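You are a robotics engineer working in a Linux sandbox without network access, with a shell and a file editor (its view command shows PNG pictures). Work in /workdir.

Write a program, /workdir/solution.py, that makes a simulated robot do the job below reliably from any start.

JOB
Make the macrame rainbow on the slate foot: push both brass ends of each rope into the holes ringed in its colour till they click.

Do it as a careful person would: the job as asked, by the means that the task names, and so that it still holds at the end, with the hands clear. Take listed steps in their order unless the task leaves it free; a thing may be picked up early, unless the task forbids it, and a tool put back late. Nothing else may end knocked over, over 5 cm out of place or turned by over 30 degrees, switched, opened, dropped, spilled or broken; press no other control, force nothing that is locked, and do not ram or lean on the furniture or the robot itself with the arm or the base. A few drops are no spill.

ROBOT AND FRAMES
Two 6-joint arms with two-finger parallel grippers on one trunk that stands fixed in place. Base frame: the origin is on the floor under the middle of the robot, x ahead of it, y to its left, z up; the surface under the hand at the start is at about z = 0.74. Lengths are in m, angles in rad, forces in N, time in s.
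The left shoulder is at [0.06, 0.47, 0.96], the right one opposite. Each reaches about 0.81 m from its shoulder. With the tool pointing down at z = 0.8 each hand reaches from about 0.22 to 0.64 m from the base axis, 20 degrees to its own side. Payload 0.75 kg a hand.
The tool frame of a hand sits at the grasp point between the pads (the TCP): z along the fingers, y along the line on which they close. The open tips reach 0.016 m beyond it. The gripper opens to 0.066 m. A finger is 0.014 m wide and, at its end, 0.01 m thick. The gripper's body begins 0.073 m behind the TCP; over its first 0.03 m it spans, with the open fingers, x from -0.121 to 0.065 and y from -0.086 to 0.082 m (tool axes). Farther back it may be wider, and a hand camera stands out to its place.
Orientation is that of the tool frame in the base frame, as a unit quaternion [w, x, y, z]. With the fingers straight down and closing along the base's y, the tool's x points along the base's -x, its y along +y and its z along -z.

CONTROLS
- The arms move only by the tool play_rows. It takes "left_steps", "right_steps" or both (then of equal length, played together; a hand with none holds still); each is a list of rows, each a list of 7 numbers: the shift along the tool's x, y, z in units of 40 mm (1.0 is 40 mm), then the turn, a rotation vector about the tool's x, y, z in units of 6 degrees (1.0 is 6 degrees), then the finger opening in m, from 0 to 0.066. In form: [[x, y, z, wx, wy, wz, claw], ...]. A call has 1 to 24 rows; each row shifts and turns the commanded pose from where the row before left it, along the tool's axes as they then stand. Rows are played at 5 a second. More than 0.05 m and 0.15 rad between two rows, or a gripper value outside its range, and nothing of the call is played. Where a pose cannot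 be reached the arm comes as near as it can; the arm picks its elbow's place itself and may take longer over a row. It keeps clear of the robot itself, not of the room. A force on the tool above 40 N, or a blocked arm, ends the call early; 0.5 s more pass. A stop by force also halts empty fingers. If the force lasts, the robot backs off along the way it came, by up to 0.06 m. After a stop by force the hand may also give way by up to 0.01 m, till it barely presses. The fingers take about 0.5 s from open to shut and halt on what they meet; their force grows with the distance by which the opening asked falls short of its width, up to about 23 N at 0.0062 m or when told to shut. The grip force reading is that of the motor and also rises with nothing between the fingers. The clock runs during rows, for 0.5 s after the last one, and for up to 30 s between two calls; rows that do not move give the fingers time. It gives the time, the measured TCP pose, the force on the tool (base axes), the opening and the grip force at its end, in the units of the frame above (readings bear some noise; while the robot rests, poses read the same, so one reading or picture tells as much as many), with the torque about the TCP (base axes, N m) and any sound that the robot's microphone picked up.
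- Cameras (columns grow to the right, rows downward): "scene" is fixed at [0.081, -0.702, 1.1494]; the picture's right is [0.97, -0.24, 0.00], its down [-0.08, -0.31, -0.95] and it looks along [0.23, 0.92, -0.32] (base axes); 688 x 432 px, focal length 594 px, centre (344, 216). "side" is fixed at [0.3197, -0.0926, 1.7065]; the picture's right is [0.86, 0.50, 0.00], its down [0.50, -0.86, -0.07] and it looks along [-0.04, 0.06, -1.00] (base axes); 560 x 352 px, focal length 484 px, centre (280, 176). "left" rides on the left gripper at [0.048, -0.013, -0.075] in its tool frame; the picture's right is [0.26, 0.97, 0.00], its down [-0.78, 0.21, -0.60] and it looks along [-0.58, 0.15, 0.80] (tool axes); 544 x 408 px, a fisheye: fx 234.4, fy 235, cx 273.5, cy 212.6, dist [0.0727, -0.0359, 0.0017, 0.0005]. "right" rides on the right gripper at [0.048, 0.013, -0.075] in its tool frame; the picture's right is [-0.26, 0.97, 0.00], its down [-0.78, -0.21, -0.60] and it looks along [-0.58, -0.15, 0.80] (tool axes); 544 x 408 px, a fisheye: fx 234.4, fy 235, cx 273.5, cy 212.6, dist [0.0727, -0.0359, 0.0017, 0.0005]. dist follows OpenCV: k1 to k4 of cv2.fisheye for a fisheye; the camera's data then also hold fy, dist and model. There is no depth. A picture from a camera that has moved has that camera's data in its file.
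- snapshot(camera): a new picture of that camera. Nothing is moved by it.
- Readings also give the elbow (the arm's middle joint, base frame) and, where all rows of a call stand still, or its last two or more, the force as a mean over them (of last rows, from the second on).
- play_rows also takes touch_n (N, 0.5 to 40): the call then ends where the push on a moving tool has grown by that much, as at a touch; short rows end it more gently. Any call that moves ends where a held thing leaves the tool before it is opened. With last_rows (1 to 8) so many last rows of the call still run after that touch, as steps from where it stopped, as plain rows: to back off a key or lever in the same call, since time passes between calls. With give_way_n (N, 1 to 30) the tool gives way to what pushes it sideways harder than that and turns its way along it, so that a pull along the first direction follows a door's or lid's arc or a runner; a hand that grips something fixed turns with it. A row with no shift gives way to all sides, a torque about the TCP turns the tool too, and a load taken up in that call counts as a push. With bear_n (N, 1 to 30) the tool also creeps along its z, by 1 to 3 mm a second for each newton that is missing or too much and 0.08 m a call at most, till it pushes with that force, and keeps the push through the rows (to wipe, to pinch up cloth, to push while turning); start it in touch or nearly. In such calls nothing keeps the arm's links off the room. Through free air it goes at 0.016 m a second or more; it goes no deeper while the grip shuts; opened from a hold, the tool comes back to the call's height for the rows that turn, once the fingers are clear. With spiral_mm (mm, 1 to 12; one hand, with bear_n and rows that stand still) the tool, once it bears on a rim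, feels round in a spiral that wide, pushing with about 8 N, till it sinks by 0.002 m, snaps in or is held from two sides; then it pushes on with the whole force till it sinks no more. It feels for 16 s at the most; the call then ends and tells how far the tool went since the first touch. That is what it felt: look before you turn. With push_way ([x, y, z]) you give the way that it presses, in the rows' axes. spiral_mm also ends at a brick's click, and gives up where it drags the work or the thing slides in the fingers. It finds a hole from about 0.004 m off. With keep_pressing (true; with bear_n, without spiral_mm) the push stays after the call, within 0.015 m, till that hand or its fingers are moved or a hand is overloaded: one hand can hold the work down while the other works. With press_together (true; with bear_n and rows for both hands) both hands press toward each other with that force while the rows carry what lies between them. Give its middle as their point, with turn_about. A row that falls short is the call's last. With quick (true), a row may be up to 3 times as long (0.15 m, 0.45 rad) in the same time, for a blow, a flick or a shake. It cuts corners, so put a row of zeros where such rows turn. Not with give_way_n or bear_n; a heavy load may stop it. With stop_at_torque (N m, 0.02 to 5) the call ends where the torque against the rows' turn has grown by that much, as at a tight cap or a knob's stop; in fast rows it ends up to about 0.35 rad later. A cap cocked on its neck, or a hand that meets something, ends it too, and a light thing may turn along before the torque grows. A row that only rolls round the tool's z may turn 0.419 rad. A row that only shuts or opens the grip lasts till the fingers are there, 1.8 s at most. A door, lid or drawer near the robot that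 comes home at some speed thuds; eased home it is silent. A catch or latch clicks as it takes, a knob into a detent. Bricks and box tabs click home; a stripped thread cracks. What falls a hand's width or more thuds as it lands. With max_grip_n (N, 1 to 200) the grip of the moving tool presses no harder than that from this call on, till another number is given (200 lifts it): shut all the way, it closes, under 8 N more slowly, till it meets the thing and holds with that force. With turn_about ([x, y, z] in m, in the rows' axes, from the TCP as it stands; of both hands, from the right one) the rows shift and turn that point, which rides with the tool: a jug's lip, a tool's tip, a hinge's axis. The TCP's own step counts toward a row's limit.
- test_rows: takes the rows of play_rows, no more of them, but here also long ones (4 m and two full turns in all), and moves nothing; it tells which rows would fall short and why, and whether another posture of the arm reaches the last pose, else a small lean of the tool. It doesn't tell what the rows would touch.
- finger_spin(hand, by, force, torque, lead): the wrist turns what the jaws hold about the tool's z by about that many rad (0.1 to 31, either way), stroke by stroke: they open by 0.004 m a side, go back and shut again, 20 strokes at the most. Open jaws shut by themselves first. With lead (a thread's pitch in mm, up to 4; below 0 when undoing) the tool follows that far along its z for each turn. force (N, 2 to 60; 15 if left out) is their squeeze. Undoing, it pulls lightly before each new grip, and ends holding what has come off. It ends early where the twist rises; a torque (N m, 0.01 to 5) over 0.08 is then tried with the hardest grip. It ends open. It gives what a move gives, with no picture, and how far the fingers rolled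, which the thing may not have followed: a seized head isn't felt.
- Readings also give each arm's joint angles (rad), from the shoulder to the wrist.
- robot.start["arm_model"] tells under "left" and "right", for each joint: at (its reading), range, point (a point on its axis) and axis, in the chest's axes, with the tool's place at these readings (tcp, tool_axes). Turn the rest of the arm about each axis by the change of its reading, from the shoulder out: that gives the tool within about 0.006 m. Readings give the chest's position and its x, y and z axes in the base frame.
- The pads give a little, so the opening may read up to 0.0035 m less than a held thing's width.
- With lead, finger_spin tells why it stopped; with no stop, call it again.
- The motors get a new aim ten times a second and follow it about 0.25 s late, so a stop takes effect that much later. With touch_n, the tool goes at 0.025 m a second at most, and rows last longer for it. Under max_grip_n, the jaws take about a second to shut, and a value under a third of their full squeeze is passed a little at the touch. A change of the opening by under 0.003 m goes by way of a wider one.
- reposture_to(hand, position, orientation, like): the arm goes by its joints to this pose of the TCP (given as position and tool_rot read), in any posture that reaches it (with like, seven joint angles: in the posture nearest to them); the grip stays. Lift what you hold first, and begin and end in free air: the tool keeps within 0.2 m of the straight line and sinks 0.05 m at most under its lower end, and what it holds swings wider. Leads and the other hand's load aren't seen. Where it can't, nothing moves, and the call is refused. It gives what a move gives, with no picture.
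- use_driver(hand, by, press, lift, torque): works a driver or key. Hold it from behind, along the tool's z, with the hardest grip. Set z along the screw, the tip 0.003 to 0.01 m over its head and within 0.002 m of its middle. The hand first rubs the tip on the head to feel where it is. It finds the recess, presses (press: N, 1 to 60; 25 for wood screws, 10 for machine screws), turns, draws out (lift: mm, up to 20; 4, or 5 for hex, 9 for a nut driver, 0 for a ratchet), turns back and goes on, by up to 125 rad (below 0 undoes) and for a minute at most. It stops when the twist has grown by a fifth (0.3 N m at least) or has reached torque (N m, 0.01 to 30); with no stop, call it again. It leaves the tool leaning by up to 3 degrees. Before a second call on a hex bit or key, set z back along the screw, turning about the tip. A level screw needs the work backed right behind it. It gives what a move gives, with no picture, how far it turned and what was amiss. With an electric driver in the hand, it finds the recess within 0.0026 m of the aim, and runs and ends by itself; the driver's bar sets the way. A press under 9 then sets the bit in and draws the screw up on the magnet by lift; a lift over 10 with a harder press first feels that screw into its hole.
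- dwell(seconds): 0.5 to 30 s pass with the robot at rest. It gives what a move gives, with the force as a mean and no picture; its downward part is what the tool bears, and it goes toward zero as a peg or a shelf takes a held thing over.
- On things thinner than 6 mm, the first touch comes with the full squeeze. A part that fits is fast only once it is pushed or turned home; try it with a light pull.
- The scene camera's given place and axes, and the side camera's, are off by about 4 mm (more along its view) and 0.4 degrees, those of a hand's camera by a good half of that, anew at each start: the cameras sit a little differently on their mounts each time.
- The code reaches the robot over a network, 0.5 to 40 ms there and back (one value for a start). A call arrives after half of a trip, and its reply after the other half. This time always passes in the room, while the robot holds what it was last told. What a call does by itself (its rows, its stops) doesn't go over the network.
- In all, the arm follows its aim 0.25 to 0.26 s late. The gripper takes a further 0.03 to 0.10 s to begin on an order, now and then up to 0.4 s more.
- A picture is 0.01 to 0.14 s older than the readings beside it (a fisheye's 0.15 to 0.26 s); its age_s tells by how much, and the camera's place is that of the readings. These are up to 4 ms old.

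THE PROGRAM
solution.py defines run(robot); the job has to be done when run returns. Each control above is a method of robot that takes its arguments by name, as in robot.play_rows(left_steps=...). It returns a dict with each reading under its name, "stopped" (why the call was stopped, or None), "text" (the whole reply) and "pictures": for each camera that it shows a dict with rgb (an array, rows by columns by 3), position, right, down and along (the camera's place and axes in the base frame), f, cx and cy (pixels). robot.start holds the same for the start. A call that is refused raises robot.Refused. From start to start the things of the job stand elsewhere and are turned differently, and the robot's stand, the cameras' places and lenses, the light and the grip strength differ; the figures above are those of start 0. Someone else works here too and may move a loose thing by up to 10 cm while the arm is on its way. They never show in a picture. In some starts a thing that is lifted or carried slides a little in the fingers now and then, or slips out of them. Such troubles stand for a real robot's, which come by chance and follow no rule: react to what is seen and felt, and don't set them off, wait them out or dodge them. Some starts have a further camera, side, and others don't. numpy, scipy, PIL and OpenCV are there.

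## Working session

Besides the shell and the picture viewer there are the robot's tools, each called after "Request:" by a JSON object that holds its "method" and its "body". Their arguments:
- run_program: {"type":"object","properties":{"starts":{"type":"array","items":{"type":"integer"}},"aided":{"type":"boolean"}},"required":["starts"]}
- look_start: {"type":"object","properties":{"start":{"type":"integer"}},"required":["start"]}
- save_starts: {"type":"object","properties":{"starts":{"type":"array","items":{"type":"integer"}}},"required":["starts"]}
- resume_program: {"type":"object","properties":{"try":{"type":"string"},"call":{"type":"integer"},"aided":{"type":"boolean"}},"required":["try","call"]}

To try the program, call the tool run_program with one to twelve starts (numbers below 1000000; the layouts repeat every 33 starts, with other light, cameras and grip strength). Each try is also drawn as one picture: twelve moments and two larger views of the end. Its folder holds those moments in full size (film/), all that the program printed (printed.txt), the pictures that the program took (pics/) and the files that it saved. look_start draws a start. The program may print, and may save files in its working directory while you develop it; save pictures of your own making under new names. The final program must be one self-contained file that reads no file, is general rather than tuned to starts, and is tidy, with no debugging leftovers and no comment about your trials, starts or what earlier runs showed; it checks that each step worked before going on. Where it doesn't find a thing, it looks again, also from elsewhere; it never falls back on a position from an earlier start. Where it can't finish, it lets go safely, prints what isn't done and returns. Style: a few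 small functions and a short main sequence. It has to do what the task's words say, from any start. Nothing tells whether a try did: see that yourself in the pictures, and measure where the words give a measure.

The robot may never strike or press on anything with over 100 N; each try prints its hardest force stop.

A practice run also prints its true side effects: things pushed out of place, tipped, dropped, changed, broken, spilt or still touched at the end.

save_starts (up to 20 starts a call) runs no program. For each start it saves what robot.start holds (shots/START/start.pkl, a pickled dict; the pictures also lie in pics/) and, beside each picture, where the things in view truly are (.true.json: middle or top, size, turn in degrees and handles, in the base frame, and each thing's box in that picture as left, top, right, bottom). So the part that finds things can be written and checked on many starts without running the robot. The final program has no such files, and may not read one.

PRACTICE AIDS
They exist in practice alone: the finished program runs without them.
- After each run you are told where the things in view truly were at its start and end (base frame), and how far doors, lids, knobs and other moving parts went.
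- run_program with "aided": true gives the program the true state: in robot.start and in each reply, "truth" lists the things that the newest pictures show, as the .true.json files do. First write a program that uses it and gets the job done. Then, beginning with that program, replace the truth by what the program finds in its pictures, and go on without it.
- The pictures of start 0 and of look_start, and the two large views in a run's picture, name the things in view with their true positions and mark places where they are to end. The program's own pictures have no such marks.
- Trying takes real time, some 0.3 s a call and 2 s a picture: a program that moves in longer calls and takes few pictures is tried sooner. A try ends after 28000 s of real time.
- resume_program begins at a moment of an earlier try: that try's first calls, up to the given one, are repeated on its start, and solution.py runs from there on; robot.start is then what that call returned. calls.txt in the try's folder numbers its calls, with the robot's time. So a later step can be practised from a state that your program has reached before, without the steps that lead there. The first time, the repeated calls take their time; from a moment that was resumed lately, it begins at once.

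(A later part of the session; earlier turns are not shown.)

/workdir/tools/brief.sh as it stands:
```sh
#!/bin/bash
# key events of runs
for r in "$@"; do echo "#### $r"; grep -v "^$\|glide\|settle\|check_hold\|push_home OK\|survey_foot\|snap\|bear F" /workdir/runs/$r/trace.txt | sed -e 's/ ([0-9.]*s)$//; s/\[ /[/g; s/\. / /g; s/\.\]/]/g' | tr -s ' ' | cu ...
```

View /workdir/runs/033_start49/film.png

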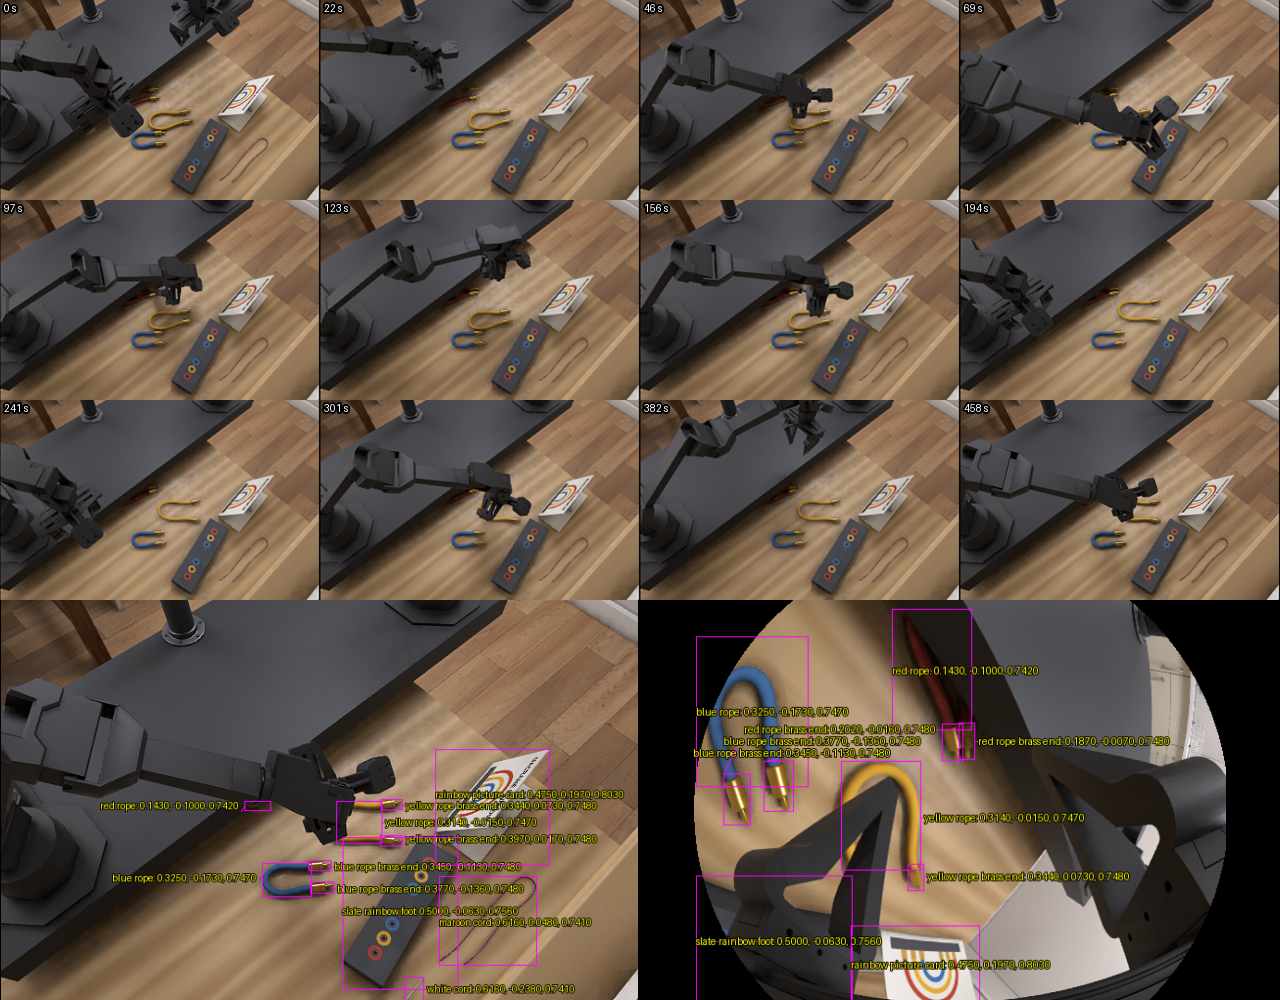

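```bash
cd /workdir; sed -n 1,75p runs/033_start49/trace.txt | cut -c1-190; echo; grep -B14 -A22 "enter_hole probe -1.7 depth 1.0" runs/033_start38/trace.txt | cut -c1-190; grep -B22 -A3 "pin is jammed" runs/033_start43/trace.txt | cut -c1-190
```

```text
[12 11s v3] survey_foot foot [ 0.5039 -0.0688  0.2428] card [[0.48, 0.2], [1.0, 0.0]] (11.3s)
[31 27s v9] loose_ends red 0.65@[229. -43. 754.][ 0.6  0.8 -0.1] 0.51@[198. -20. 757.][ 0.5  0.8 -0.3] (1.8s)
[39 35s v11] loose_ends red 0.78@[230. -43. 751.][ 0.6  0.8 -0.1] (4.7s)
[39 35s v11] crosses_on_top True (0.3s)
[39 35s v11] plan_grasp none (0.6s)
[39 35s v11] plan_drag cost 0.27 at [230. -43. 751.] (foot [-263.   92.  -21.]) ax [-0.6 -0.8  0.1] z [-0.43  0.21 -0.88] op 0.021 y-3.5 wrist 1 shift [ 100. -260.    8.] n2 (2.6s)
[44 46s v11]      settle miss [-0.2 -0.2  0.1] [-0.  -0.2  0.1] F [0. 0. 2.]
[45 48s v11]      glide miss [ 2.6 -1.7  4. ] [ 0.1 -0.2  0. ] F [ 2. -5. 10.]
red rope: the fingers closed on nothing, or on the wrong thing
[50 55s v11]      glide miss [-3.2  0.   0.5] [-0.2 -0.   0.3] F [-0.  2. -4.]
[51 57s v11]      glide miss [ 2.2  0.2 -0. ] [ 0.2  0.4 -0.3] F [-1.  2. -5.]
[52 58s v11] recover opening 0.066 (5.1s)
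[73 75s v17] loose_ends red 0.53@[222. -36. 747.][0.5 0.9 0. ] (1.6s)
[76 79s v18] loose_ends red 0.74@[221. -35. 747.][0.5 0.9 0. ] 0.64@[222. -34. 763.][ 0.5  0.7 -0.5] (2.4s)
[76 79s v18] plan_grasp cost 1.55 at [222. -34. 763.] (foot [-268.  103.   -9.]) ax [ 0.48  0.73 -0.49] z [-0.23  0.15 -0.96] op 0.021 y-3.5 wrist -1 (1.5s)
[76 79s v18] plan_drag cost 0.98 at [222. -34. 763.] (foot [-268.  103.   -9.]) ax [-0.48 -0.73  0.49] z [-0.46 -0.27 -0.85] op 0.021 y-3.5 wrist 1 shift [ 120. -260.    8.] n2 (2.5s)
[85 97s v18]      settle miss [ 0.8 -0.6 -0.6] [ 0.3 -0.1 -0. ] F [2. 5. 1.]
[86 99s v18]      glide miss [1.8 1.8 0.7] [-0.3 -0.1  0. ] F [ 6. 10. -4.]
red rope: the fingers closed on nothing, or on the wrong thing
[91 106s v18]      glide miss [-3.4  1.1 -4.4] [ 0.   0.1 -0.1] F [ -7. -12.   2.]
[93 109s v18]      glide miss [ 1.3 -0.8  1.3] [-0.   0.1  0. ] F [ -9. -13.   1.]
[93 109s v18] recover opening 0.023 (5.5s)
[111 123s v24] loose_ends red 0.69@[214. -31. 756.][ 0.4  0.9 -0.3] (1.9s)
[117 130s v26] loose_ends red 0.75@[214. -30. 748.][0.5 0.9 0. ] (2.2s)
[117 130s v26] plan_grasp none (0.2s)
[117 130s v26] rope_in_the_way yellow (0.0s)
[135 147s v32] loose_ends yellow 0.84@[384. -18. 749.][ 0.6  0.8 -0. ] 0.75@[349.   3. 749.][ 0.6  0.8 -0. ] (2.6s)
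[135 147s v32] plan_drag cost 0.16 at [324. -32. 748.] (foot [-168.   80.  -24.]) ax [-0.71 -0.71 -0.  ] z [-0.01  0.01 -1.  ] op 0.029 y0.0 wrist 1 shift [-0. 60.  8.] n3 (6.9s)
[144 167s v32]      settle miss [-1.6 -0.4 -1.9] [-0.2  0.2  0. ] F [-4. -3.  3.]
[145 169s v32]      glide miss [1.4 1.9 3.7] [ 0.1 -0.2  0.1] F [-5. -8.  2.]
[148 174s v32]      glide miss [-0.7 -1.8 -1.3] [0.2 0.1 0. ] F [ 1.  1. -5.]
[149 177s v32]      glide miss [-0.2  0.4  1.1] [-0.1 -0.2  0. ] F [ -7. -13.   0.]
[150 180s v32]      glide miss [-1.1  0.7  0.1] [ 0.   0.1 -0.6] F [1. 0. 2.]
[152 184s v32]      glide miss [ 0.8  0.9 -2.7] [-0.1  0.   0.2] F [ 0.  0. -4.]
[153 186s v32]      glide miss [1.3 1.3 0.2] [0.1 0.1 0. ] F [ 0. -1. -4.]
[154 187s v32] drag_clear done (23.7s)
[172 202s v38] loose_ends red 0.69@[215. -30. 754.][ 0.5  0.9 -0.2] 0.56@[199. -19. 756.][ 0.5  0.8 -0.3] (1.8s)
[178 208s v40] loose_ends red 0.77@[214. -30. 748.][0.5 0.9 0. ] (2.2s)
[178 208s v40] plan_grasp none (0.2s)
[178 208s v40] plan_drag cost 2.25 at [214. -30. 748.] (foot [-275.  108.  -24.]) ax [-0.48 -0.88 -0.01] z [-0.62  0.34 -0.71] op 0.021 y-3.5 wrist 1 shift [ 120. -300.    8.] n2 (1.3s)
[185 222s v40]      settle miss [1.1 0.2 0. ] [ 0.2  0.  -0.1] F [ 5.  6. -5.]
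[186 224s v40]      glide miss [ 3.2 -1.9  4.9] [-0.  -0.5  0. ] F [ 3. -3.  9.]
red rope: the fingers closed on nothing, or on the wrong thing
[191 231s v40]      glide miss [ 1.   0.5 -0.1] [ 0.2 -0.2 -0.1] F [-0.  1. -4.]
[192 233s v40]      glide miss [-1.2 -0.5  0.2] [-0.3  0.2  0.3] F [-1.  0. -5.]
[193 234s v40] recover opening 0.066 (3.9s)
[212 250s v46] loose_ends red 0.57@[207. -26. 755.][ 0.4  0.9 -0.3] (2.7s)
[220 258s v48] loose_ends red 0.66@[207. -26. 754.][ 0.4  0.9 -0.3] (3.7s)
[220 258s v48] plan_grasp none (0.5s)
[220 258s v48] plan_drag cost 1.09 at [207. -26. 754.] (foot [-280.  114.  -18.]) ax [-0.37 -0.89  0.27] z [-0.68  0.06 -0.73] op 0.021 y-3.5 wrist 1 shift [ 120. -280.    8.] n2 (1.3s)
[226 270s v48]      settle miss [ 0.2 -0.2  0.4] [ 0.  -0.  -0.1] F [-5. -8.  3.]
[227 272s v48]      glide miss [ 7.4 -1.3  4.4] [-0.6 -0.8  0.3] F [ 6. -0. 12.]
red rope: something is in the fingers' way
[231 277s v48]      glide miss [-0.2 -2.  -2.9] [ 0.5  0.1 -0.2] F [ 0. -0. -5.]
[232 279s v48]      glide miss [-0.3 -1.  -1.4] [0.1 0.1 0.1] F [-0. -0. -3.]
[233 281s v48] recover opening 0.066 (5.6s)
[254 298s v54] loose_ends red  (2.5s)
[254 298s v54] plan_grasp none (0.0s)
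[254 298s v54] plan_drag cost 3.02 at [194. -46. 748.] (foot [-298.   97.  -24.]) ax [-0.68  0.73 -0.  ] z [-0.61  0.22 -0.76] op 0.021 y3.5 wrist 1 shift [ 120. -240.    8.] n2 (1.2s)
   [258 305.5 play_rows] {'right hand out of reach, approached as far as the arm can': "row 7 (row 7: the arm would meet the robot's body; short by 0.003 m and 0.0 rad)"}
red rope: the arm fell short: out of reach
[262 311s v54]      glide miss [-0.9  1.4 -0.4] [-0.2  0.1  0. ] F [-1.  0. -5.]
[263 313s v54]      glide miss [ 1.  -2.5  1.2] [ 0.  -0.3  0.1] F [-0.  1. -4.]
[264 314s v54] recover opening 0.066 (4.4s)
[282 328s v60] loose_ends red 0.59@[207. -26. 757.][ 0.4  0.9 -0.3] (1.6s)
[288 334s v62] loose_ends red 0.64@[207. -25. 755.][ 0.4  0.9 -0.3] (2.3s)
[288 334s v62] plan_grasp none (0.6s)
[288 334s v62] plan_drag cost 2.84 at [207. -25. 755.] (foot [-281.  115.  -17.]) ax [-0.38 -0.88  0.29] z [-0.5  -0.07 -0.86] op 0.021 y3.5 wrist 1 shift [ 120. -260.    8.] n2 (1.6s)
   [293 344.4 play_rows] {'right hand out of reach, approached as far as the arm can': "row 6 (row 6: the arm would meet the robot's body; short by 0.004 m and 0.0 rad)"}
red rope: the arm fell short: out of reach
[297 349s v62]      glide miss [-0.4 -2.  -3.3] [ 0.   0.4 -0. ] F [ 0. -0. -4.]
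[298 351s v62]      glide miss [0.4 1.8 3.1] [ 0.2 -0.5 -0.3] F [-2. -2. -3.]
[299 353s v62] recover opening 0.066 (4.3s)
[318 368s v68] loose_ends red 0.51@[206. -25. 754.][ 0.4  0.9 -0.3] (2.6s)
[326 376s v70] loose_ends red 0.64@[206. -25. 753.][ 0.4  0.9 -0.3] (2.2s)

[236 291s v47]      glide miss [ 0.3 -3.3 -3.3] [-0.3 -0.8  0.1] F [ 4.  6. -5.]
[237 291s v48] check_hold c [ 2.7  0.  14.7] ang 63.1 yaw 0.1 fit 0.61 tip [-186.6  167.2   12.4] rings 0 F [ 4.  6. -5.] w 0.0145 (1.2s)
[237 291s v48] bends_left False (0.1s)
[249 302s v49] check_hold c [ 3.   0.  14.1] ang 60.0 yaw 0.1 fit 0.61 tip [-112.7   64.    19.6] rings 47 F [-2. -6.  4.] w 0.0145 (1.1s)
[250 304s v49]      glide miss [-0.9  0.7 -1. ] [0.1 0.1 0.2] F [-4. -8.  2.]
[251 307s v49]      glide miss [-0.4 -1.8 -0.3] [0.2 0.  0.2] F [-6. -7.  4.]
[251 307s v49] carry_first heading 0 side 1 (19.6s)
[252 307s v50] check_hold c [ 3.  0. 14.] ang 58.5 yaw 0.2 fit 0.56 tip [ 0.3 61.8  6.2] rings 60 F [-6. -7.  4.] w 0.0145 (1.2s)
[256 313s v50]      settle miss [ 0.1 -0.5 -0.3] [-0.  -0.3 -0.4] F [ 4.  5. -3.]
[257 313s v51] check_hold c [ 3.2  0.  13.6] ang 61.4 yaw 0.2 fit 0.59 tip [-3.1 63.4  2.7] rings 67 F [ 4.  5. -3.] w 0.0145 (1.6s)
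[258 315s v51]      glide miss [-1.9  0.6  0.7] [-0.1  0.4  0.1] F [-4. -6.  4.]
[259 317s v51]      glide miss [1.1 2.4 2.9] [-0.1 -0.4  0.2] F [-3. -3.  4.]
[260 319s v51]      glide miss [1.4 2.8 5.1] [-0.6 -0.9 -0.1] F [-2.  1.  9.]
[261 320s v51]      glide miss [1.2 2.7 4.9] [-0.7 -0.8 -0. ] F [-1.  2. 10.]
[261 320s v51] enter_hole probe -1.7 depth 1.0 tip [-0.4 67.2 -1. ] (27.9s)
[263 322s v51]      glide miss [-0.9 -0.9 -6.7] [ 0.4  0.5 -0.3] F [ 3.  5. -7.]
[265 325s v51]      glide miss [-0.8 -1.1 -6.7] [ 0.4  0.4 -0.4] F [ 4.  6. -6.]
[267 327s v51]      glide miss [-0.4 -1.  -6.2] [ 0.3  0.3 -0.5] F [ 5.  6. -7.]
[269 329s v51]      glide miss [-0.6 -0.8 -5.7] [ 0.3  0.3 -0.5] F [ 4.  6. -6.]
[271 332s v51]      glide miss [-0.6 -1.3 -5. ] [ 0.4  0.3 -0.5] F [ 3.  5. -6.]
[272 332s v51] comes_out False depth -1.7 (18.1s)
[274 336s v51]      glide miss [ 0.3  0.3 -2.4] [ 0.1 -0.3 -0.6] F [ 5.  7. -5.]
[275 338s v51]      glide miss [ 0.2 -1.4  1.8] [0.2 0.1 0.4] F [ 2.  3. -2.]
yellow rope: the pin is jammed
[276 340s v51] recover opening 0.066 (0.0s)
[286 349s v54]      settle miss [-0.9  0.2 -0.9] [-0.3 -0.1  0. ] F [-4. -6.  3.]
[287 351s v54]      glide miss [-3.1  4.8  5.7] [-0.5 -0.3 -0.1] F [-12. -11.  10.]
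yellow rope: something is in the fingers' way
[291 356s v54]      glide miss [-1.3  1.1 -3.3] [-0.5  0.  -0.4] F [ 5.  7. -5.]
[292 357s v54]      glide miss [ 0.8 -0.9 -0.7] [-0.   0.1  0.1] F [ 4.  7. -4.]
[293 359s v54] recover opening 0.066 (8.6s)
[303 367s v57]      settle miss [-0.2 -0.2 -0.1] [ 0.1 -0.1 -0.4] F [-3. -7.  3.]
[304 369s v57]      glide miss [-4.1  2.9  4.4] [-0.4 -0.1  0.2] F [-12. -11.  10.]
yellow rope: the fingers closed on nothing, or on the wrong thing
[309 376s v57]      glide miss [-0.4  0.6 -2.2] [-0.1  0.1 -0.9] F [ 5.  6. -5.]
[310 378s v57]      glide miss [0.4 0.1 0.3] [ 0.2 -0.1  0.6] F [ 4.  8. -4.]
[311 379s v57] recover opening 0.066 (9.5s)
[697 852s v138]      glide miss [-2.4  2.  -1.3] [-0.3  0.2 -0.1] F [-4. -4.  2.]
[697 852s v138] carry_first heading -0 side -1 (15.5s)
[698 852s v139] check_hold c [ 3.7  0.  13.8] ang 62.9 yaw 0.1 fit 0.59 tip [ -3.3 -33.9   5.5] rings 61 F [-4. -4.  2.] w 0.0145 (1.1s)
[705 861s v139]      settle miss [-0.1 -0.6 -0.5] [0.2 0.1 0.3] F [ 2.  4. -6.]
[706 861s v140] check_hold c [ 3.7  0.  13.8] ang 63.8 yaw 0.1 fit 0.56 tip [ -2.2 -36.8   2.7] rings 44 F [ 2.  4. -6.] w 0.0145 (1.2s)
[707 863s v140]      glide miss [ 0.7 -0.2  1.9] [ 0.1 -0.2  0. ] F [-4. -4.  4.]
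[708 865s v140]      glide miss [ 0.8 -0.1  2.2] [ 0.1 -0.4  0.1] F [-3. -4.  4.]
[709 866s v140]      glide miss [ 2.5 -0.5  2.7] [ 0.1 -0.3  0.2] F [-3. -6.  5.]
[710 868s v140]      glide miss [ 2.6 -0.3  1.7] [-0.1 -0.3  0.2] F [ 1. -0.  6.]
[710 868s v140] enter_hole probe -1.7 depth 4.3 tip [  1.1 -36.1  -4.3] (26.4s)
   [711] bear F [1.2, -0.1, 19.7] z 0.7973
   [712] bear F [6.9, 5.5, 22.7] z 0.7946
   [713] bear F [3.0, -2.7, 24.3] z 0.7902
[713 884s v140] press False depth 15.9 (32.1s)
[715 887s v140]      glide miss [ -1.8  -1.6 -11.8] [ 0.5  1.  -0.6] F [  7.  10. -14.]
[717 889s v140]      glide miss [ -1.5  -1.3 -11.5] [ 0.5  0.9 -0.6] F [  7.  10. -15.]
[719 892s v140]      glide miss [ -1.9  -1.6 -11.6] [ 0.4  1.  -0.7] F [  7.  10. -16.]
[721 894s v140]      glide miss [ -1.6  -1.  -11.5] [ 0.4  0.9 -0.6] F [  7.   9. -14.]
[723 897s v140]      glide miss [ -2.1  -1.8 -11.3] [ 0.4  1.1 -0.5] F [  7.  10. -16.]
[724 898s v140] comes_out False depth 14.9 (28.7s)
[726 901s v140]      glide miss [ 3.1 -2.2 -1. ] [ 0.5 -0.   0.1] F [ 4.  4. -6.]
[727 903s v140]      glide miss [-0.5 -0.   1.1] [-0.1 -0.2  0.1] F [ 3.  5. -6.]
blue rope: the pin is jammed
[728 905s v140] recover opening 0.066 (0.0s)
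[739 915s v143]      settle miss [-0.1 -0.1 -1. ] [-0.1  0.1 -0.3] F [-0. -1. -4.]
[740 917s v143]      glide miss [-2.2  3.   1.2] [-0.5  0.1  0. ] F [-4. -5.  4.]
```

```bash
cd /workdir; cat tools/multi.py; python tools/multi.py 4 480 033_start49:6,9,10,11,16,17,18,26 033_start38:50,51,53,54
```

```text
exec(open('/workdir/tools/common.py').read())
# multi.py cols width RUN:i,j RUN:k ...
ims=[];labs=[]
for a in sys.argv[3:]:
    run,idx=a.split(':'); L=load(run)
    for i in idx.split(','):
        l=L[int(i)]; im=l['cam']['rgb'][...,::-1].copy()
        if 'held' in l:
            v=mkview(l); p=Plug(*l['held'])
            for x,y in v.project(plug_outline(p.seen_from(l['seat']))[0]): cv2.circle(im,(int(x+.5),int(y+.5)),1,(0,255,0),-1)
        ims.append(im[:340]); labs.append(run.split('start')[1]+':'+i)
mont(ims,'/workdir/view/a.png',int(sys.argv[1]),int(sys.argv[2]),labs)
```

View /workdir/view/a.png

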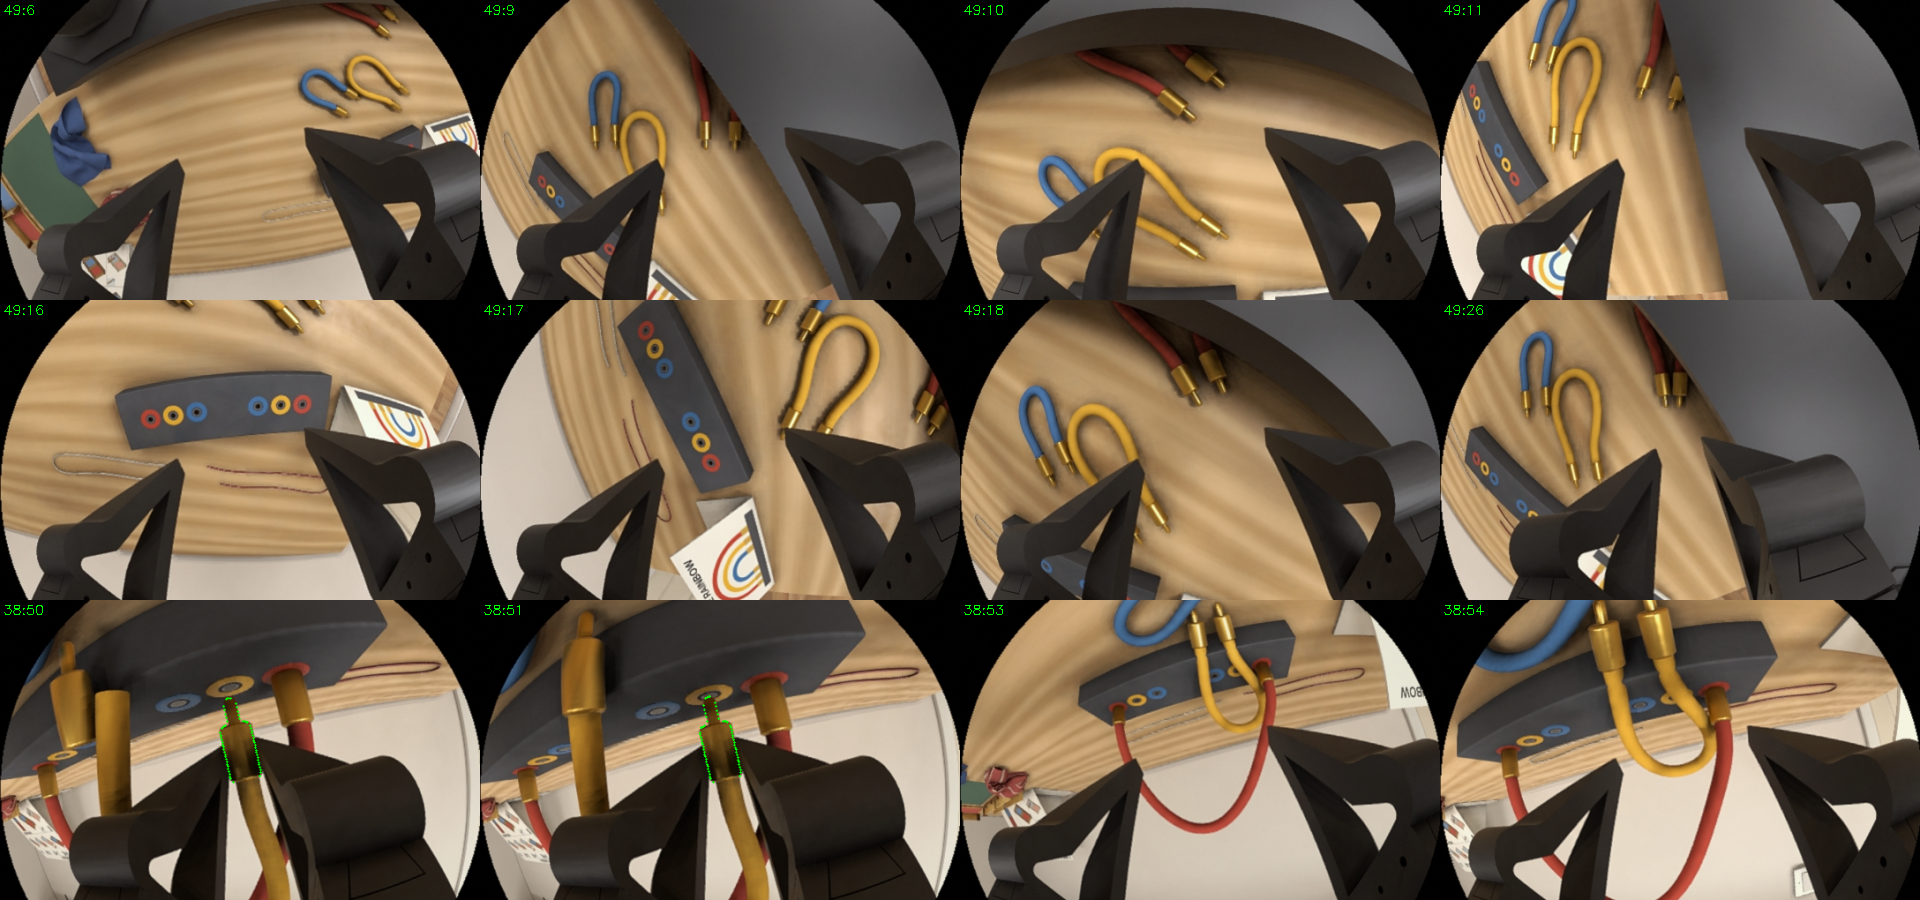

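```bash
cd /workdir; tools/brief.sh 033_start43 | sed -n '24,200p' | cut -c1-165 | grep -v "refine_plug\|loose_ends"; tools/brief.sh 033_start34 | head -48 | cut -c1-190 | grep -v "refine_plug"; grep -B6 "held thing left the tool; the commanded pose is now the measured one$" runs/033_start43/trace.txt | cut -c1-160
```

```text
[198 238s v38] crosses_on_top True
[198 238s v38] plan_grasp cost 1.06 at [302 14 748] (foot [-158 64 -24]) ax [0 1 -0] z [0.07 0.47 -0.88] op 0.021 y3.5 wrist 1
[198 238s v38] rope_in_the_way blue
[219 258s v45] plan_drag cost 0.72 at [358 -8 748] (foot [-101 43 -24]) ax [-0.46 -0.89 -0 ] z [0.16 -0.08 -0.98] op 0.021 y3.5 wrist 1 shift [ 20 -320 8] n3
[235 301s v45] drag_clear done
[254 317s v51] crosses_on_top True
[254 317s v51] plan_grasp cost 0.58 at [301 15 748] (foot [-158 65 -24]) ax [-0.05 1 0 ] z [0.03 0.47 -0.88] op 0.029 y-0.0 wrist 1
[262 328s v53] sidestep 1.2 score 0.97
[267 334s v54] pick_up held [2.3 0 15.4] ang 64 fit 0.58 w 0.0144
[269 336s v55] bends_left True
 [270 337.6 reposture_to] {'heard': 'thud, thud'}
 [271 338.5 play_rows] {'stopped': 'stopped in row 1 (right hand): the held thing left the tool; the commanded pose is now the measured one', 'stopped in row 1 (righ
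yellow rope: the arm fell short: stopped in row 1 (right hand): the held thing left the tool; the commanded pose is now the measured one
[277 347s v55] recover opening 0.066
[296 362s v61] crosses_on_top True
[296 362s v61] plan_grasp cost 0.73 at [248 62 748] (foot [-213 112 -24]) ax [-0.65 0.76 0.02] z [-0.27 0.4 -0.87] op 0.021 y-3.5 wrist 1
[304 373s v63] sidestep -0.4 score 1.01
[309 379s v64] pick_up held [2.9 0 12.7] ang 61 fit 0.55 w 0.0144
[311 381s v65] bends_left True
 [312 382.6 reposture_to] {'heard': 'thud'}
 [313 383.3 play_rows] {'stopped': 'stopped in row 1 (right hand): the held thing left the tool; the commanded pose is now the measured one', 'stopped in row 1 (righ
yellow rope: the arm fell short: stopped in row 1 (right hand): the held thing left the tool; the commanded pose is now the measured one
[319 392s v65] recover opening 0.066
[337 405s v71] plan_grasp cost 0.56 at [278 78 750] (foot [-183 128 -22]) ax [0.12 0.99 0.02] z [-0.01 0.49 -0.87] op 0.021 y-3.5 wrist 1
[343 415s v73] sidestep 0.7 score 0.93
yellow rope: something is in the fingers' way
[351 427s v73] recover opening 0.066
[370 442s v79] plan_grasp cost 1.64 at [250 84 749] (foot [-211 133 -23]) ax [-0.5 0.87 0.03] z [-0.26 0.43 -0.87] op 0.021 y-3.5 wrist 1
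[370 442s v79] plan_drag cost 0.36 at [299 -29 748] (foot [-160 22 -24]) ax [0.26 0.96 0 ] z [0.04 -0.01 -1 ] op 0.021 y-3.5 wrist 1 shift [60 -40 8] n2
[387 480s v79] drag_clear done
[407 497s v85] plan_grasp cost 0.28 at [320 34 748] (foot [-140 85 -24]) ax [-0 1 -0] z [-0.01 0.47 -0.88] op 0.029 y0.0 wrist 1
[417 510s v87] sidestep 0.6 score 0.97
[422 516s v88] pick_up held [3.3 -0 13.6] ang 62 fit 0.56 w 0.0143
[424 518s v89] bends_left False
 [426 520.4 play_rows] {'stopped': 'stopped in row 1 (right hand): the held thing left the tool; the commanded pose is now the measured one', 'stopped in row 1 (righ
yellow rope: the arm fell short: stopped in row 1 (right hand): the held thing left the tool; the commanded pose is now the measured one
[432 529s v89] recover opening 0.066
[451 544s v95] crosses_on_top True
[451 544s v95] plan_grasp cost 1.33 at [304 40 748] (foot [-156 91 -24]) ax [-0.18 0.98 -0.02] z [-0.04 0.45 -0.89] op 0.021 y-3.5 wrist 1
[451 544s v95] plan_drag cost 0.19 at [320 -80 748] (foot [-138 -30 -24]) ax [0.71 -0.71 0 ] z [-0.02 -0.02 -1 ] op 0.029 y-0.0 wrist 1 shift [ 20 -180 8] n2
[463 574s v95] drag_clear done
[488 595s v101] plan_grasp cost 0.69 at [273 -162 748] (foot [-183 -112 -24]) ax [-0.89 0.46 0.01] z [-0.48 0.12 -0.87] op 0.021 y3.5 wrist 1
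[496 606s v103] sidestep 0.1 score 0.99
[501 612s v104] pick_up held [3.7 0 16 ] ang 61 fit 0.64 w 0.0148
[503 615s v105] bends_left False
[517 630s v106] carry_first heading 0 side 1
[528 646s v108] enter_hole probe -1.7 depth 3.3 tip [0.4 63.8 -3.3]
[529 651s v108] press True depth 18.6
[546 670s v111] plan_grasp cost 2.22 at [456 -23 795] (foot [-3 31 23]) ax [-0.6 -0.05 -0.8 ] z [0.41 0.11 -0.9 ] op 0.021 y3.5 wrist 1
[552 678s v113] sidestep 0.0 score 0.93
yellow rope: the grip is too shallow
[565 698s v114] recover opening 0.066
[583 715s v118] plan_grasp cost 2.17 at [418 -28 780] (foot [-40 25 8]) ax [-0.61 0.17 -0.77] z [0.41 0.12 -0.9 ] op 0.029 y0.0 wrist 1
[591 728s v120] sidestep -0.2 score 0.95
[602 742s v121] pick_up held [2.5 0 11.6] ang 61 fit 0.48 w 0.0147
[608 748s v121] carry_second heading 0
[621 765s v123] enter_hole probe -1.7 depth 4.2 tip [ 0.3 -64.1 -4.2]
[622 770s v123] press True depth 17.8
[635 785s v125] inspect {'red': {1, -1}, 'yellow': {1, -1}, 'blue': set()}
[665 811s v133] plan_grasp cost 0.20 at [432 -274 749] (foot [-18 -221 -23]) ax [0.64 0.77 -0.04] z [0.25 0.35 -0.9 ] op 0.021 y3.5 wrist 1
[676 828s v135] sidestep 0.3 score 0.85
[681 833s v136] pick_up held [3.9 0 11.8] ang 63 fit 0.53 w 0.0145
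[683 836s v137] bends_left True
[697 852s v138] carry_first heading -0 side -1
[710 868s v140] enter_hole probe -1.7 depth 4.3 tip [ 1.1 -36.1 -4.3]
[713 884s v140] press False depth 15.9
[724 898s v140] comes_out False depth 14.9
blue rope: the pin is jammed
[728 905s v140] recover opening 0.066
[743 925s v143] press True depth 20.9
[750 935s v143] press_again OK
[750 935s v143] inspect {'red': {1, -1}, 'yellow': {1, -1}, 'blue': {-1}}
[761 944s v146] plan_grasp cost 0.00 at [412 -39 787] (foot [-38 19 15]) ax [-0.17 0.3 -0.94] z [0.64 -0.3 -0.71] op 0.029 y-0.0 wrist 1
[767 952s v148] sidestep 0.1 score 0.92
[775 962s v149] pick_up held [5.6 0 15.6] ang 68 fit 0.33 w 0.0145
[780 967s v149] carry_second heading 0
[793 985s v151] enter_hole probe -1.7 depth 4.6 tip [-0.3 35.6 -4.6]
[794 990s v151] press True depth 16.6
[807 1005s v153] inspect {'red': {1, -1}, 'yellow': {1, -1}, 'blue': {1, -1}}
RSS 328
SEATED {'red': {1, -1}, 'yellow': {1, -1}, 'blue': {1, -1}}
#### 033_start34
[31 26s v9] loose_ends red 0.66@[231 -172 750][0.4 0.9 -0 ]
[39 34s v11] loose_ends red 0.69@[233 -172 750][0.4 0.9 -0.1]
[39 34s v11] crosses_on_top True
[39 34s v11] plan_grasp none
[39 34s v11] plan_drag cost 0.53 at [233 -172 750] (foot [-218 -45 -22]) ax [-0.41 -0.91 0.1 ] z [-0.43 0.1 -0.9 ] op 0.021 y-3.5 wrist 1 shift [100 -120 8] n2
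red rope: the fingers closed on nothing, or on the wrong thing
[52 57s v11] recover opening 0.066
[73 73s v17] loose_ends red 0.68@[229 -169 748][0.4 0.9 -0 ]
[78 78s v18] loose_ends red 0.80@[229 -169 749][0.4 0.9 -0 ]
[78 78s v18] plan_grasp none
[78 78s v18] plan_drag cost 1.29 at [208 -256 748] (foot [-233 -130 -24]) ax [-0.13 -0.99 -0 ] z [-0.48 0.06 -0.87] op 0.021 y-3.5 wrist 1 shift [120 -120 8] n2
 [82 87.7 play_rows] {'right hand out of reach, approached as far as the arm can': "row 5 (row 5: the arm would meet the robot's body; short by 0.006 m and 0.0 rad)"}
red rope: the arm fell short: out of reach
[88 96s v18] recover opening 0.066
[107 111s v24] loose_ends red 0.72@[228 -170 750][0.4 0.9 0 ]
[113 116s v26] loose_ends red 0.76@[230 -170 748][0.4 0.9 -0 ]
[113 116s v26] plan_grasp none
[113 116s v26] plan_drag cost 1.26 at [213 -232 748] (foot [-233 -106 -24]) ax [0.12 0.99 0 ] z [-0.49 0.06 -0.87] op 0.021 y3.5 wrist 1 shift [120 -140 8] n2
 [117 126.5 play_rows] {'right hand out of reach, approached as far as the arm can': "row 7 (row 7: the arm would meet the robot's body; short by 0.006 m and 0.0 rad)"}
red rope: the arm fell short: out of reach
[123 135s v26] recover opening 0.066
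[141 148s v32] loose_ends red 0.67@[230 -170 750][0.4 0.9 -0.1]
[149 156s v34] loose_ends red 0.78@[230 -171 749][0.4 0.9 -0 ]
[149 156s v34] plan_grasp none
[149 156s v34] plan_drag cost 1.24 at [216 -216 748] (foot [-232 -90 -24]) ax [-0.15 -0.99 -0 ] z [-0.48 0.07 -0.88] op 0.021 y-3.5 wrist 1 shift [120 -140 8] n2
[164 185s v34] drag_clear done
[185 203s v40] loose_ends red 0.77@[342 -304 748][0.5 0.8 -0 ] 0.75@[224 -266 748][-0.1 1 0 ]
[185 203s v40] plan_grasp cost 0.00 at [342 -304 748] (foot [-96 -160 -24]) ax [0.54 0.84 -0.03] z [0.26 0.36 -0.9 ] op 0.029 y0.0 wrist 1
[193 214s v42] sidestep 0.5 score 0.92
[198 220s v43] pick_up held [3.3 -0 13.1] ang 62 fit 0.55 w 0.0144
[200 222s v44] bends_left False
 [200] REFUSED reposture_to it found no way there; nothing moved
[213 240s v45] carry_first heading 4 side 1
[225 255s v47] enter_hole probe -1.7 depth 4.2 tip [0 92 -4.2]
[226 261s v47] press True depth 14.0
[243 279s v50] loose_ends red 0.33@[410 -122 768][-0.3 0.1 -0.9]
[250 285s v52] loose_ends red 0.42@[409 -122 765][-0.2 0.1 -1 ]
[250 285s v52] plan_grasp cost 1.12 at [409 -122 765] (foot [-52 29 -7]) ax [-0.18 0.14 -0.97] z [0.74 -0.17 -0.65] op 0.021 y-3.5 wrist 1
red rope: the plug is hidden, or not where it was seen
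[254 292s v53] recover opening 0.066
[270 307s v56] loose_ends red 0.36@[410 -124 766][-0.3 0.3 -0.9]
[277 313s v58] loose_ends red 0.42@[409 -124 767][-0.2 0.3 -0.9]
[277 313s v58] plan_grasp cost 1.29 at [409 -124 767] (foot [-52 27 -5]) ax [-0.22 0.33 -0.92] z [0.65 0.12 -0.75] op 0.021 y3.5 wrist -1
[277 313s v58] rope_in_the_way yellow
[299 336s v64] loose_ends yellow 0.80@[283 -106 748][-0.1 1 0 ] 0.70@[385 -123 748][0.5 0.9 0 ]
[267 334s v54] pick_up held [ 2.3  0.  15.4] ang 64 fit 0.58 w 0.0144 (14.0s)
[268 336s v54]      glide miss [-0.7 -1.7 -3.6] [ 0.2 -0.5  0.3] F [ 4.  4. -6.]
[269 336s v55] check_hold c [ 2.3  0.  15.2] ang 63.0 yaw 0.1 fit 0.68 tip [-157.9   89.8   12.4] rings 45 F [ 4.  4. -6.] w 0.0145 (1.1s)
[269 336s v55] bends_left True (0.1s)
   [270 337.6 reposture_to] {'heard': 'thud, thud'}
   [271 338.5 play_rows] {'stopped': 'stopped in row 1 (right hand): the held thing left the tool; the commanded pose is now the measured one', 'stopped in row 
yellow rope: the arm fell short: stopped in row 1 (right hand): the held thing left the tool; the commanded pose is now the measured one
--
[309 379s v64] pick_up held [ 2.9  0.  12.7] ang 61 fit 0.55 w 0.0144 (16.9s)
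[310 381s v64]      glide miss [-1.2 -2.  -4.4] [ 0.4 -0.1  0.1] F [ 4.  6. -5.]
[311 381s v65] check_hold c [ 2.9  0.  13. ] ang 60.9 yaw -0.1 fit 0.73 tip [-226.1  132.7   12.9] rings 0 F [ 4.  6. -5.] w 0.0144 (1.1s)
[311 381s v65] bends_left True (0.3s)
   [312 382.6 reposture_to] {'heard': 'thud'}
   [313 383.3 play_rows] {'stopped': 'stopped in row 1 (right hand): the held thing left the tool; the commanded pose is now the measured one', 'stopped in row 
yellow rope: the arm fell short: stopped in row 1 (right hand): the held thing left the tool; the commanded pose is now the measured one
--
[422 516s v88] check_hold c [ 3.3 -0.  13.6] ang 61.8 yaw 0.1 fit 0.56 tip [-140.   111.6  -23.7] rings 0 F [-1.  0.  0.] w 0.0143 (1.1s)
[422 516s v88] pick_up held [ 3.3 -0.  13.6] ang 62 fit 0.56 w 0.0143 (17.5s)
[423 518s v88]      glide miss [-0.5 -1.9 -4.2] [ 0.  -0.5 -0.2] F [ 5.  6. -6.]
[424 518s v89] check_hold c [ 3.2  0.  13.9] ang 61.6 yaw 0.1 fit 0.61 tip [-140.7  109.9   11.4] rings 35 F [ 5.  6. -6.] w 0.0143 (1.0s)
[424 518s v89] bends_left False (0.1s)
   [426 520.4 play_rows] {'stopped': 'stopped in row 1 (right hand): the held thing left the tool; the commanded pose is now the measured one', 'stopped in row 
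yellow rope: the arm fell short: stopped in row 1 (right hand): the held thing left the tool; the commanded pose is now the measured one
```

```bash
cd /workdir; tools/brief.sh 033_start33 | head -75 | cut -c1-165 | grep -v "refine_plug"; grep -B3 "fingers' way\|closed on nothing" runs/033_start{33,10,36,5,34,38}/trace.txt | grep "glide miss\|rope:" | cut -c10-140 | head -40
```

```text
#### 033_start33
[31 26s v9] loose_ends red 0.59@[250 -21 748][-0 1 0]
[37 33s v11] loose_ends red 0.62@[188 -12 800][-0.2 0.7 -0.7] 0.61@[184 -16 750][-0.2 0.9 -0.3]
[37 33s v11] plan_grasp cost 1.07 at [188 -12 800] (foot [-311 -27 28]) ax [-0.24 0.66 -0.71] z [-0.86 0.36 -0.35] op 0.021 y3.5 wrist -1
[37 33s v11] rope_in_the_way yellow
[56 53s v17] loose_ends yellow 0.92@[285 30 748][0.5 0.9 -0 ] 0.85@[241 56 748][0.4 0.9 -0 ]
[56 53s v17] plan_drag cost 1.05 at [241 56 748] (foot [-279 53 -24]) ax [-0.41 -0.91 0.01] z [-0.4 0.17 -0.9 ] op 0.021 y-3.5 wrist 1 shift [-40 40 8] n3
red rope: something is in the fingers' way
[70 78s v17] recover opening 0.065
[90 94s v23] loose_ends red 0.63@[183 -16 752][-0.2 0.9 -0.3] 0.54@[250 -20 748][-0.1 1 0 ]
[93 98s v24] loose_ends red 0.63@[184 -14 754][-0.2 0.9 -0.3] 0.50@[249 -21 754][-0 1 -0.1]
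[93 98s v24] plan_grasp cost 0.54 at [249 -21 754] (foot [-250 -18 -18]) ax [-0.03 0.99 -0.15] z [-0.32 0.33 -0.89] op 0.021 y-3.5 wrist 1
[93 98s v24] rope_in_the_way yellow
[111 115s v30] loose_ends yellow 0.88@[285 31 748][0.5 0.9 0 ] 0.81@[241 55 748][0.4 0.9 0 ]
[111 115s v30] plan_drag cost 1.88 at [251 -20 748] (foot [-248 -17 -24]) ax [-0.34 -0.94 0 ] z [-0.19 0.07 -0.98] op 0.021 y3.5 wrist 1 shift [40 80 8] n3
[127 150s v30] drag_clear done
[145 165s v36] loose_ends red 
[145 165s v36] plan_grasp none
[145 165s v36] rope_in_the_way yellow
[164 182s v42] loose_ends yellow 0.82@[307 116 752][0 0.9 -0.3] 0.75@[326 110 748][0.5 0.9 -0 ]
[164 182s v42] plan_drag cost 4.81 at [303 76 748] (foot [-225 90 -24]) ax [0.54 0.84 0 ] z [0.09 0.63 -0.78] op 0.021 y3.5 wrist -1 shift [60 80 8] n3
red rope: something is in the fingers' way
[177 206s v42] recover opening 0.066
[196 223s v48] loose_ends red 0.52@[272 22 753][-0.4 -0.8 0.4]
[202 229s v50] loose_ends red 0.56@[273 23 752][-0.4 -0.8 0.5]
[202 229s v50] plan_grasp none
[202 229s v50] rope_in_the_way yellow
[220 247s v56] loose_ends yellow 0.83@[304 127 753][0.4 0.9 -0.2] 0.75@[322 112 752][0.5 0.8 -0.2]
[220 247s v56] plan_drag cost 3.15 at [236 15 748] (foot [-274 12 -24]) ax [-0.46 0.89 0 ] z [-0.39 0.44 -0.81] op 0.020 y0.0 wrist 1 shift [20 80 8] n3
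 [231 268.7 play_rows] {'stopped': 'stopped in row 8 (right hand): the force on the tool passed its limit at 40 N (the readings are from after the stop); the command
red rope: the arm fell short: stopped in row 8 (right hand): the force on the tool passed its limit at 40 N (the readings are from after the stop); the commanded pos
[237 277s v56] recover opening 0.066
[256 292s v62] loose_ends red 0.60@[271 34 752][-0.4 -0.8 0.5]
[262 299s v64] loose_ends red 0.54@[273 36 753][-0.5 -0.8 0.4]
[262 299s v64] plan_grasp none
[262 299s v64] rope_in_the_way yellow
[281 317s v70] loose_ends yellow 0.87@[334 117 748][0.6 0.8 0 ] 0.76@[312 138 752][0.5 0.8 -0.3]
[281 317s v70] plan_drag cost 4.80 at [282 100 748] (foot [-253 106 -24]) ax [0.44 0.9 -0 ] z [0.06 0.61 -0.79] op 0.020 y-0.0 wrist -1 shift [40 80 8] n3
red rope: something is in the fingers' way
[301 351s v70] recover opening 0.066
[321 369s v76] loose_ends red 0.70@[281 69 759][0.1 1 -0.2]
[324 373s v77] loose_ends red 0.74@[281 69 760][0.1 1 -0.2]
[324 373s v77] plan_grasp cost 0.80 at [281 69 760] (foot [-245 76 -12]) ax [0.06 0.98 -0.17] z [-0.06 0.32 -0.95] op 0.021 y-3.5 wrist 1
[324 373s v77] rope_in_the_way yellow
[342 391s v83] loose_ends yellow 0.93@[355 96 748][0.8 0.6 0 ] 0.85@[303 157 750][0.4 0.9 -0.2]
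[342 391s v83] plan_drag none
[351 405s v85] sidestep 1.2 score 0.67
[359 415s v86] pick_up held [3 -0 13.2] ang 59 fit 0.53 w 0.0146
[361 418s v87] bends_left False
[374 434s v88] carry_first heading 16 side 1
[379 442s v89] enter_hole probe -1.7 depth 3.7 tip [0.2 91.9 -3.7]
[381 453s v89] press True depth 18.8
[398 472s v92] loose_ends red 0.81@[463 2 758][-0.7 0.4 -0.6]
[398 472s v92] plan_grasp cost 0.81 at [463 2 758] (foot [-52 63 -14]) ax [-0.66 0.45 -0.6 ] z [0.27 0.18 -0.95] op 0.029 y0.0 wrist 1
[403 478s v94] sidestep -0.2 score 0.95
[413 490s v95] pick_up held [1.6 -0 8.3] ang 61 fit 0.55 w 0.0143
[420 497s v95] carry_second heading 0
[430 511s v97] enter_hole probe -1.7 depth 5.6 tip [-0.2 -92.1 -5.6]
[431 516s v97] press True depth 19.8
[444 531s v99] inspect {'red': {1, -1}, 'yellow': set(), 'blue': set()}
[462 545s v105] loose_ends yellow 0.93@[355 101 748][0.7 0.7 0 ] 0.87@[303 141 750][0.3 0.9 -0.1]
[462 545s v105] plan_grasp cost 0.17 at [303 141 750] (foot [-245 150 -22]) ax [0.28 0.95 -0.15] z [0.21 0.29 -0.93] op 0.029 y-0.0 wrist -1
[475 566s v107] sidestep 0.0 score 0.94
[484 577s v108] pick_up held [0.5 -0 13.1] ang 49 fit 0.52 w 0.0148
[486 579s v109] bends_left True
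[500 595s v110] carry_first heading 0 side -1
[511 609s v112] enter_hole probe -1.7 depth 4.2 tip [ 0.5 -64.3 -4.2]
[512 615s v112] press True depth 20.6
[531 637s v115] loose_ends yellow 0.75@[486 -99 804][0.1 -0.2 -1 ]
[539 645s v117] loose_ends yellow 0.81@[486 -99 804][0.1 -0.2 -1 ]
[539 645s v117] plan_grasp cost 0.60 at [486 -99 804] (foot [ 1 -27 32]) ax [0.11 -0.17 -0.98] z [0.93 -0.02 -0.38] op 0.021 y-3.5 wrist 1
start33/trace.txt-[64 70s v17]      glide miss [ 3.  -5.4  3.2] [0.  0.8 0.2] F [ -6. -15.  10.]
start33/trace.txt:red rope: something is in the fingers' way
start33/trace.txt-[171 198s v42]      glide miss [ 4.7 -1.7  5. ] [-0.3  0.7  0.8] F [ -6. -15.  13.]
start33/trace.txt:red rope: something is in the fingers' way
start33/trace.txt-[295 343s v70]      glide miss [2.7 3.2 7.6] [-0.2  0.9 -0.4] F [-3. -8.  8.]
start33/trace.txt:red rope: something is in the fingers' way
start10/trace.txt-[218 259s v46]      glide miss [ 1.4  2.8 11.2] [-0.2  0.1 -0.1] F [ -6. -10.  15.]
start10/trace.txt:yellow rope: something is in the fingers' way
start36/trace.txt-[293 361s v57]      glide miss [-1.8  2.2  7.7] [-0.3 -0.1  0.2] F [-16. -14.  15.]
start36/trace.txt:yellow rope: something is in the fingers' way
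start5/trace.txt-[287 362s v50]      glide miss [-0.6  1.2  0.2] [-0.3 -0.  -0.1] F [-3. -6.  4.]
start5/trace.txt:yellow rope: the fingers closed on nothing, or on the wrong thing
start34/trace.txt-[45 47s v11]      glide miss [3.6 0.3 5.1] [-0.1 -0.3  0.2] F [ 2. -2. 15.]
start34/trace.txt:red rope: the fingers closed on nothing, or on the wrong thing
start38/trace.txt-[37 43s v9]      glide miss [ 2.7 -4.1  4.5] [-0.3  0.  -0.1] F [ -3. -18.  29.]
start38/trace.txt:red rope: something is in the fingers' way
start38/trace.txt-[287 351s v54]      glide miss [-3.1  4.8  5.7] [-0.5 -0.3 -0.1] F [-12. -11.  10.]
start38/trace.txt:yellow rope: something is in the fingers' way
start38/trace.txt-[304 369s v57]      glide miss [-4.1  2.9  4.4] [-0.4 -0.1  0.2] F [-12. -11.  10.]
start38/trace.txt:yellow rope: the fingers closed on nothing, or on the wrong thing
start38/trace.txt-[322 390s v60]      glide miss [-3.6  3.7  5.1] [-0.  -0.6 -0.1] F [-13. -11.  11.]
start38/trace.txt:yellow rope: something is in the fingers' way
start38/trace.txt-[340 409s v63]      glide miss [-3.7  4.7  6. ] [-0.2 -0.6  0.4] F [-13. -10.  10.]
start38/trace.txt:yellow rope: something is in the fingers' way
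start38/trace.txt-[357 428s v66]      glide miss [-2.8  3.7  4.2] [-0.1 -0.1  0.1] F [-11. -11.  10.]
start38/trace.txt:yellow rope: the fingers closed on nothing, or on the wrong thing
start38/trace.txt-[375 449s v69]      glide miss [-2.3  2.   3.6] [-0.1 -0.1  0.1] F [-10. -11.   9.]
start38/trace.txt:yellow rope: the fingers closed on nothing, or on the wrong thing
start38/trace.txt-[393 469s v72]      glide miss [-3.2  3.8  5.6] [-0.3 -0.5 -0.1] F [-12. -11.   9.]
start38/trace.txt:yellow rope: something is in the fingers' way
```

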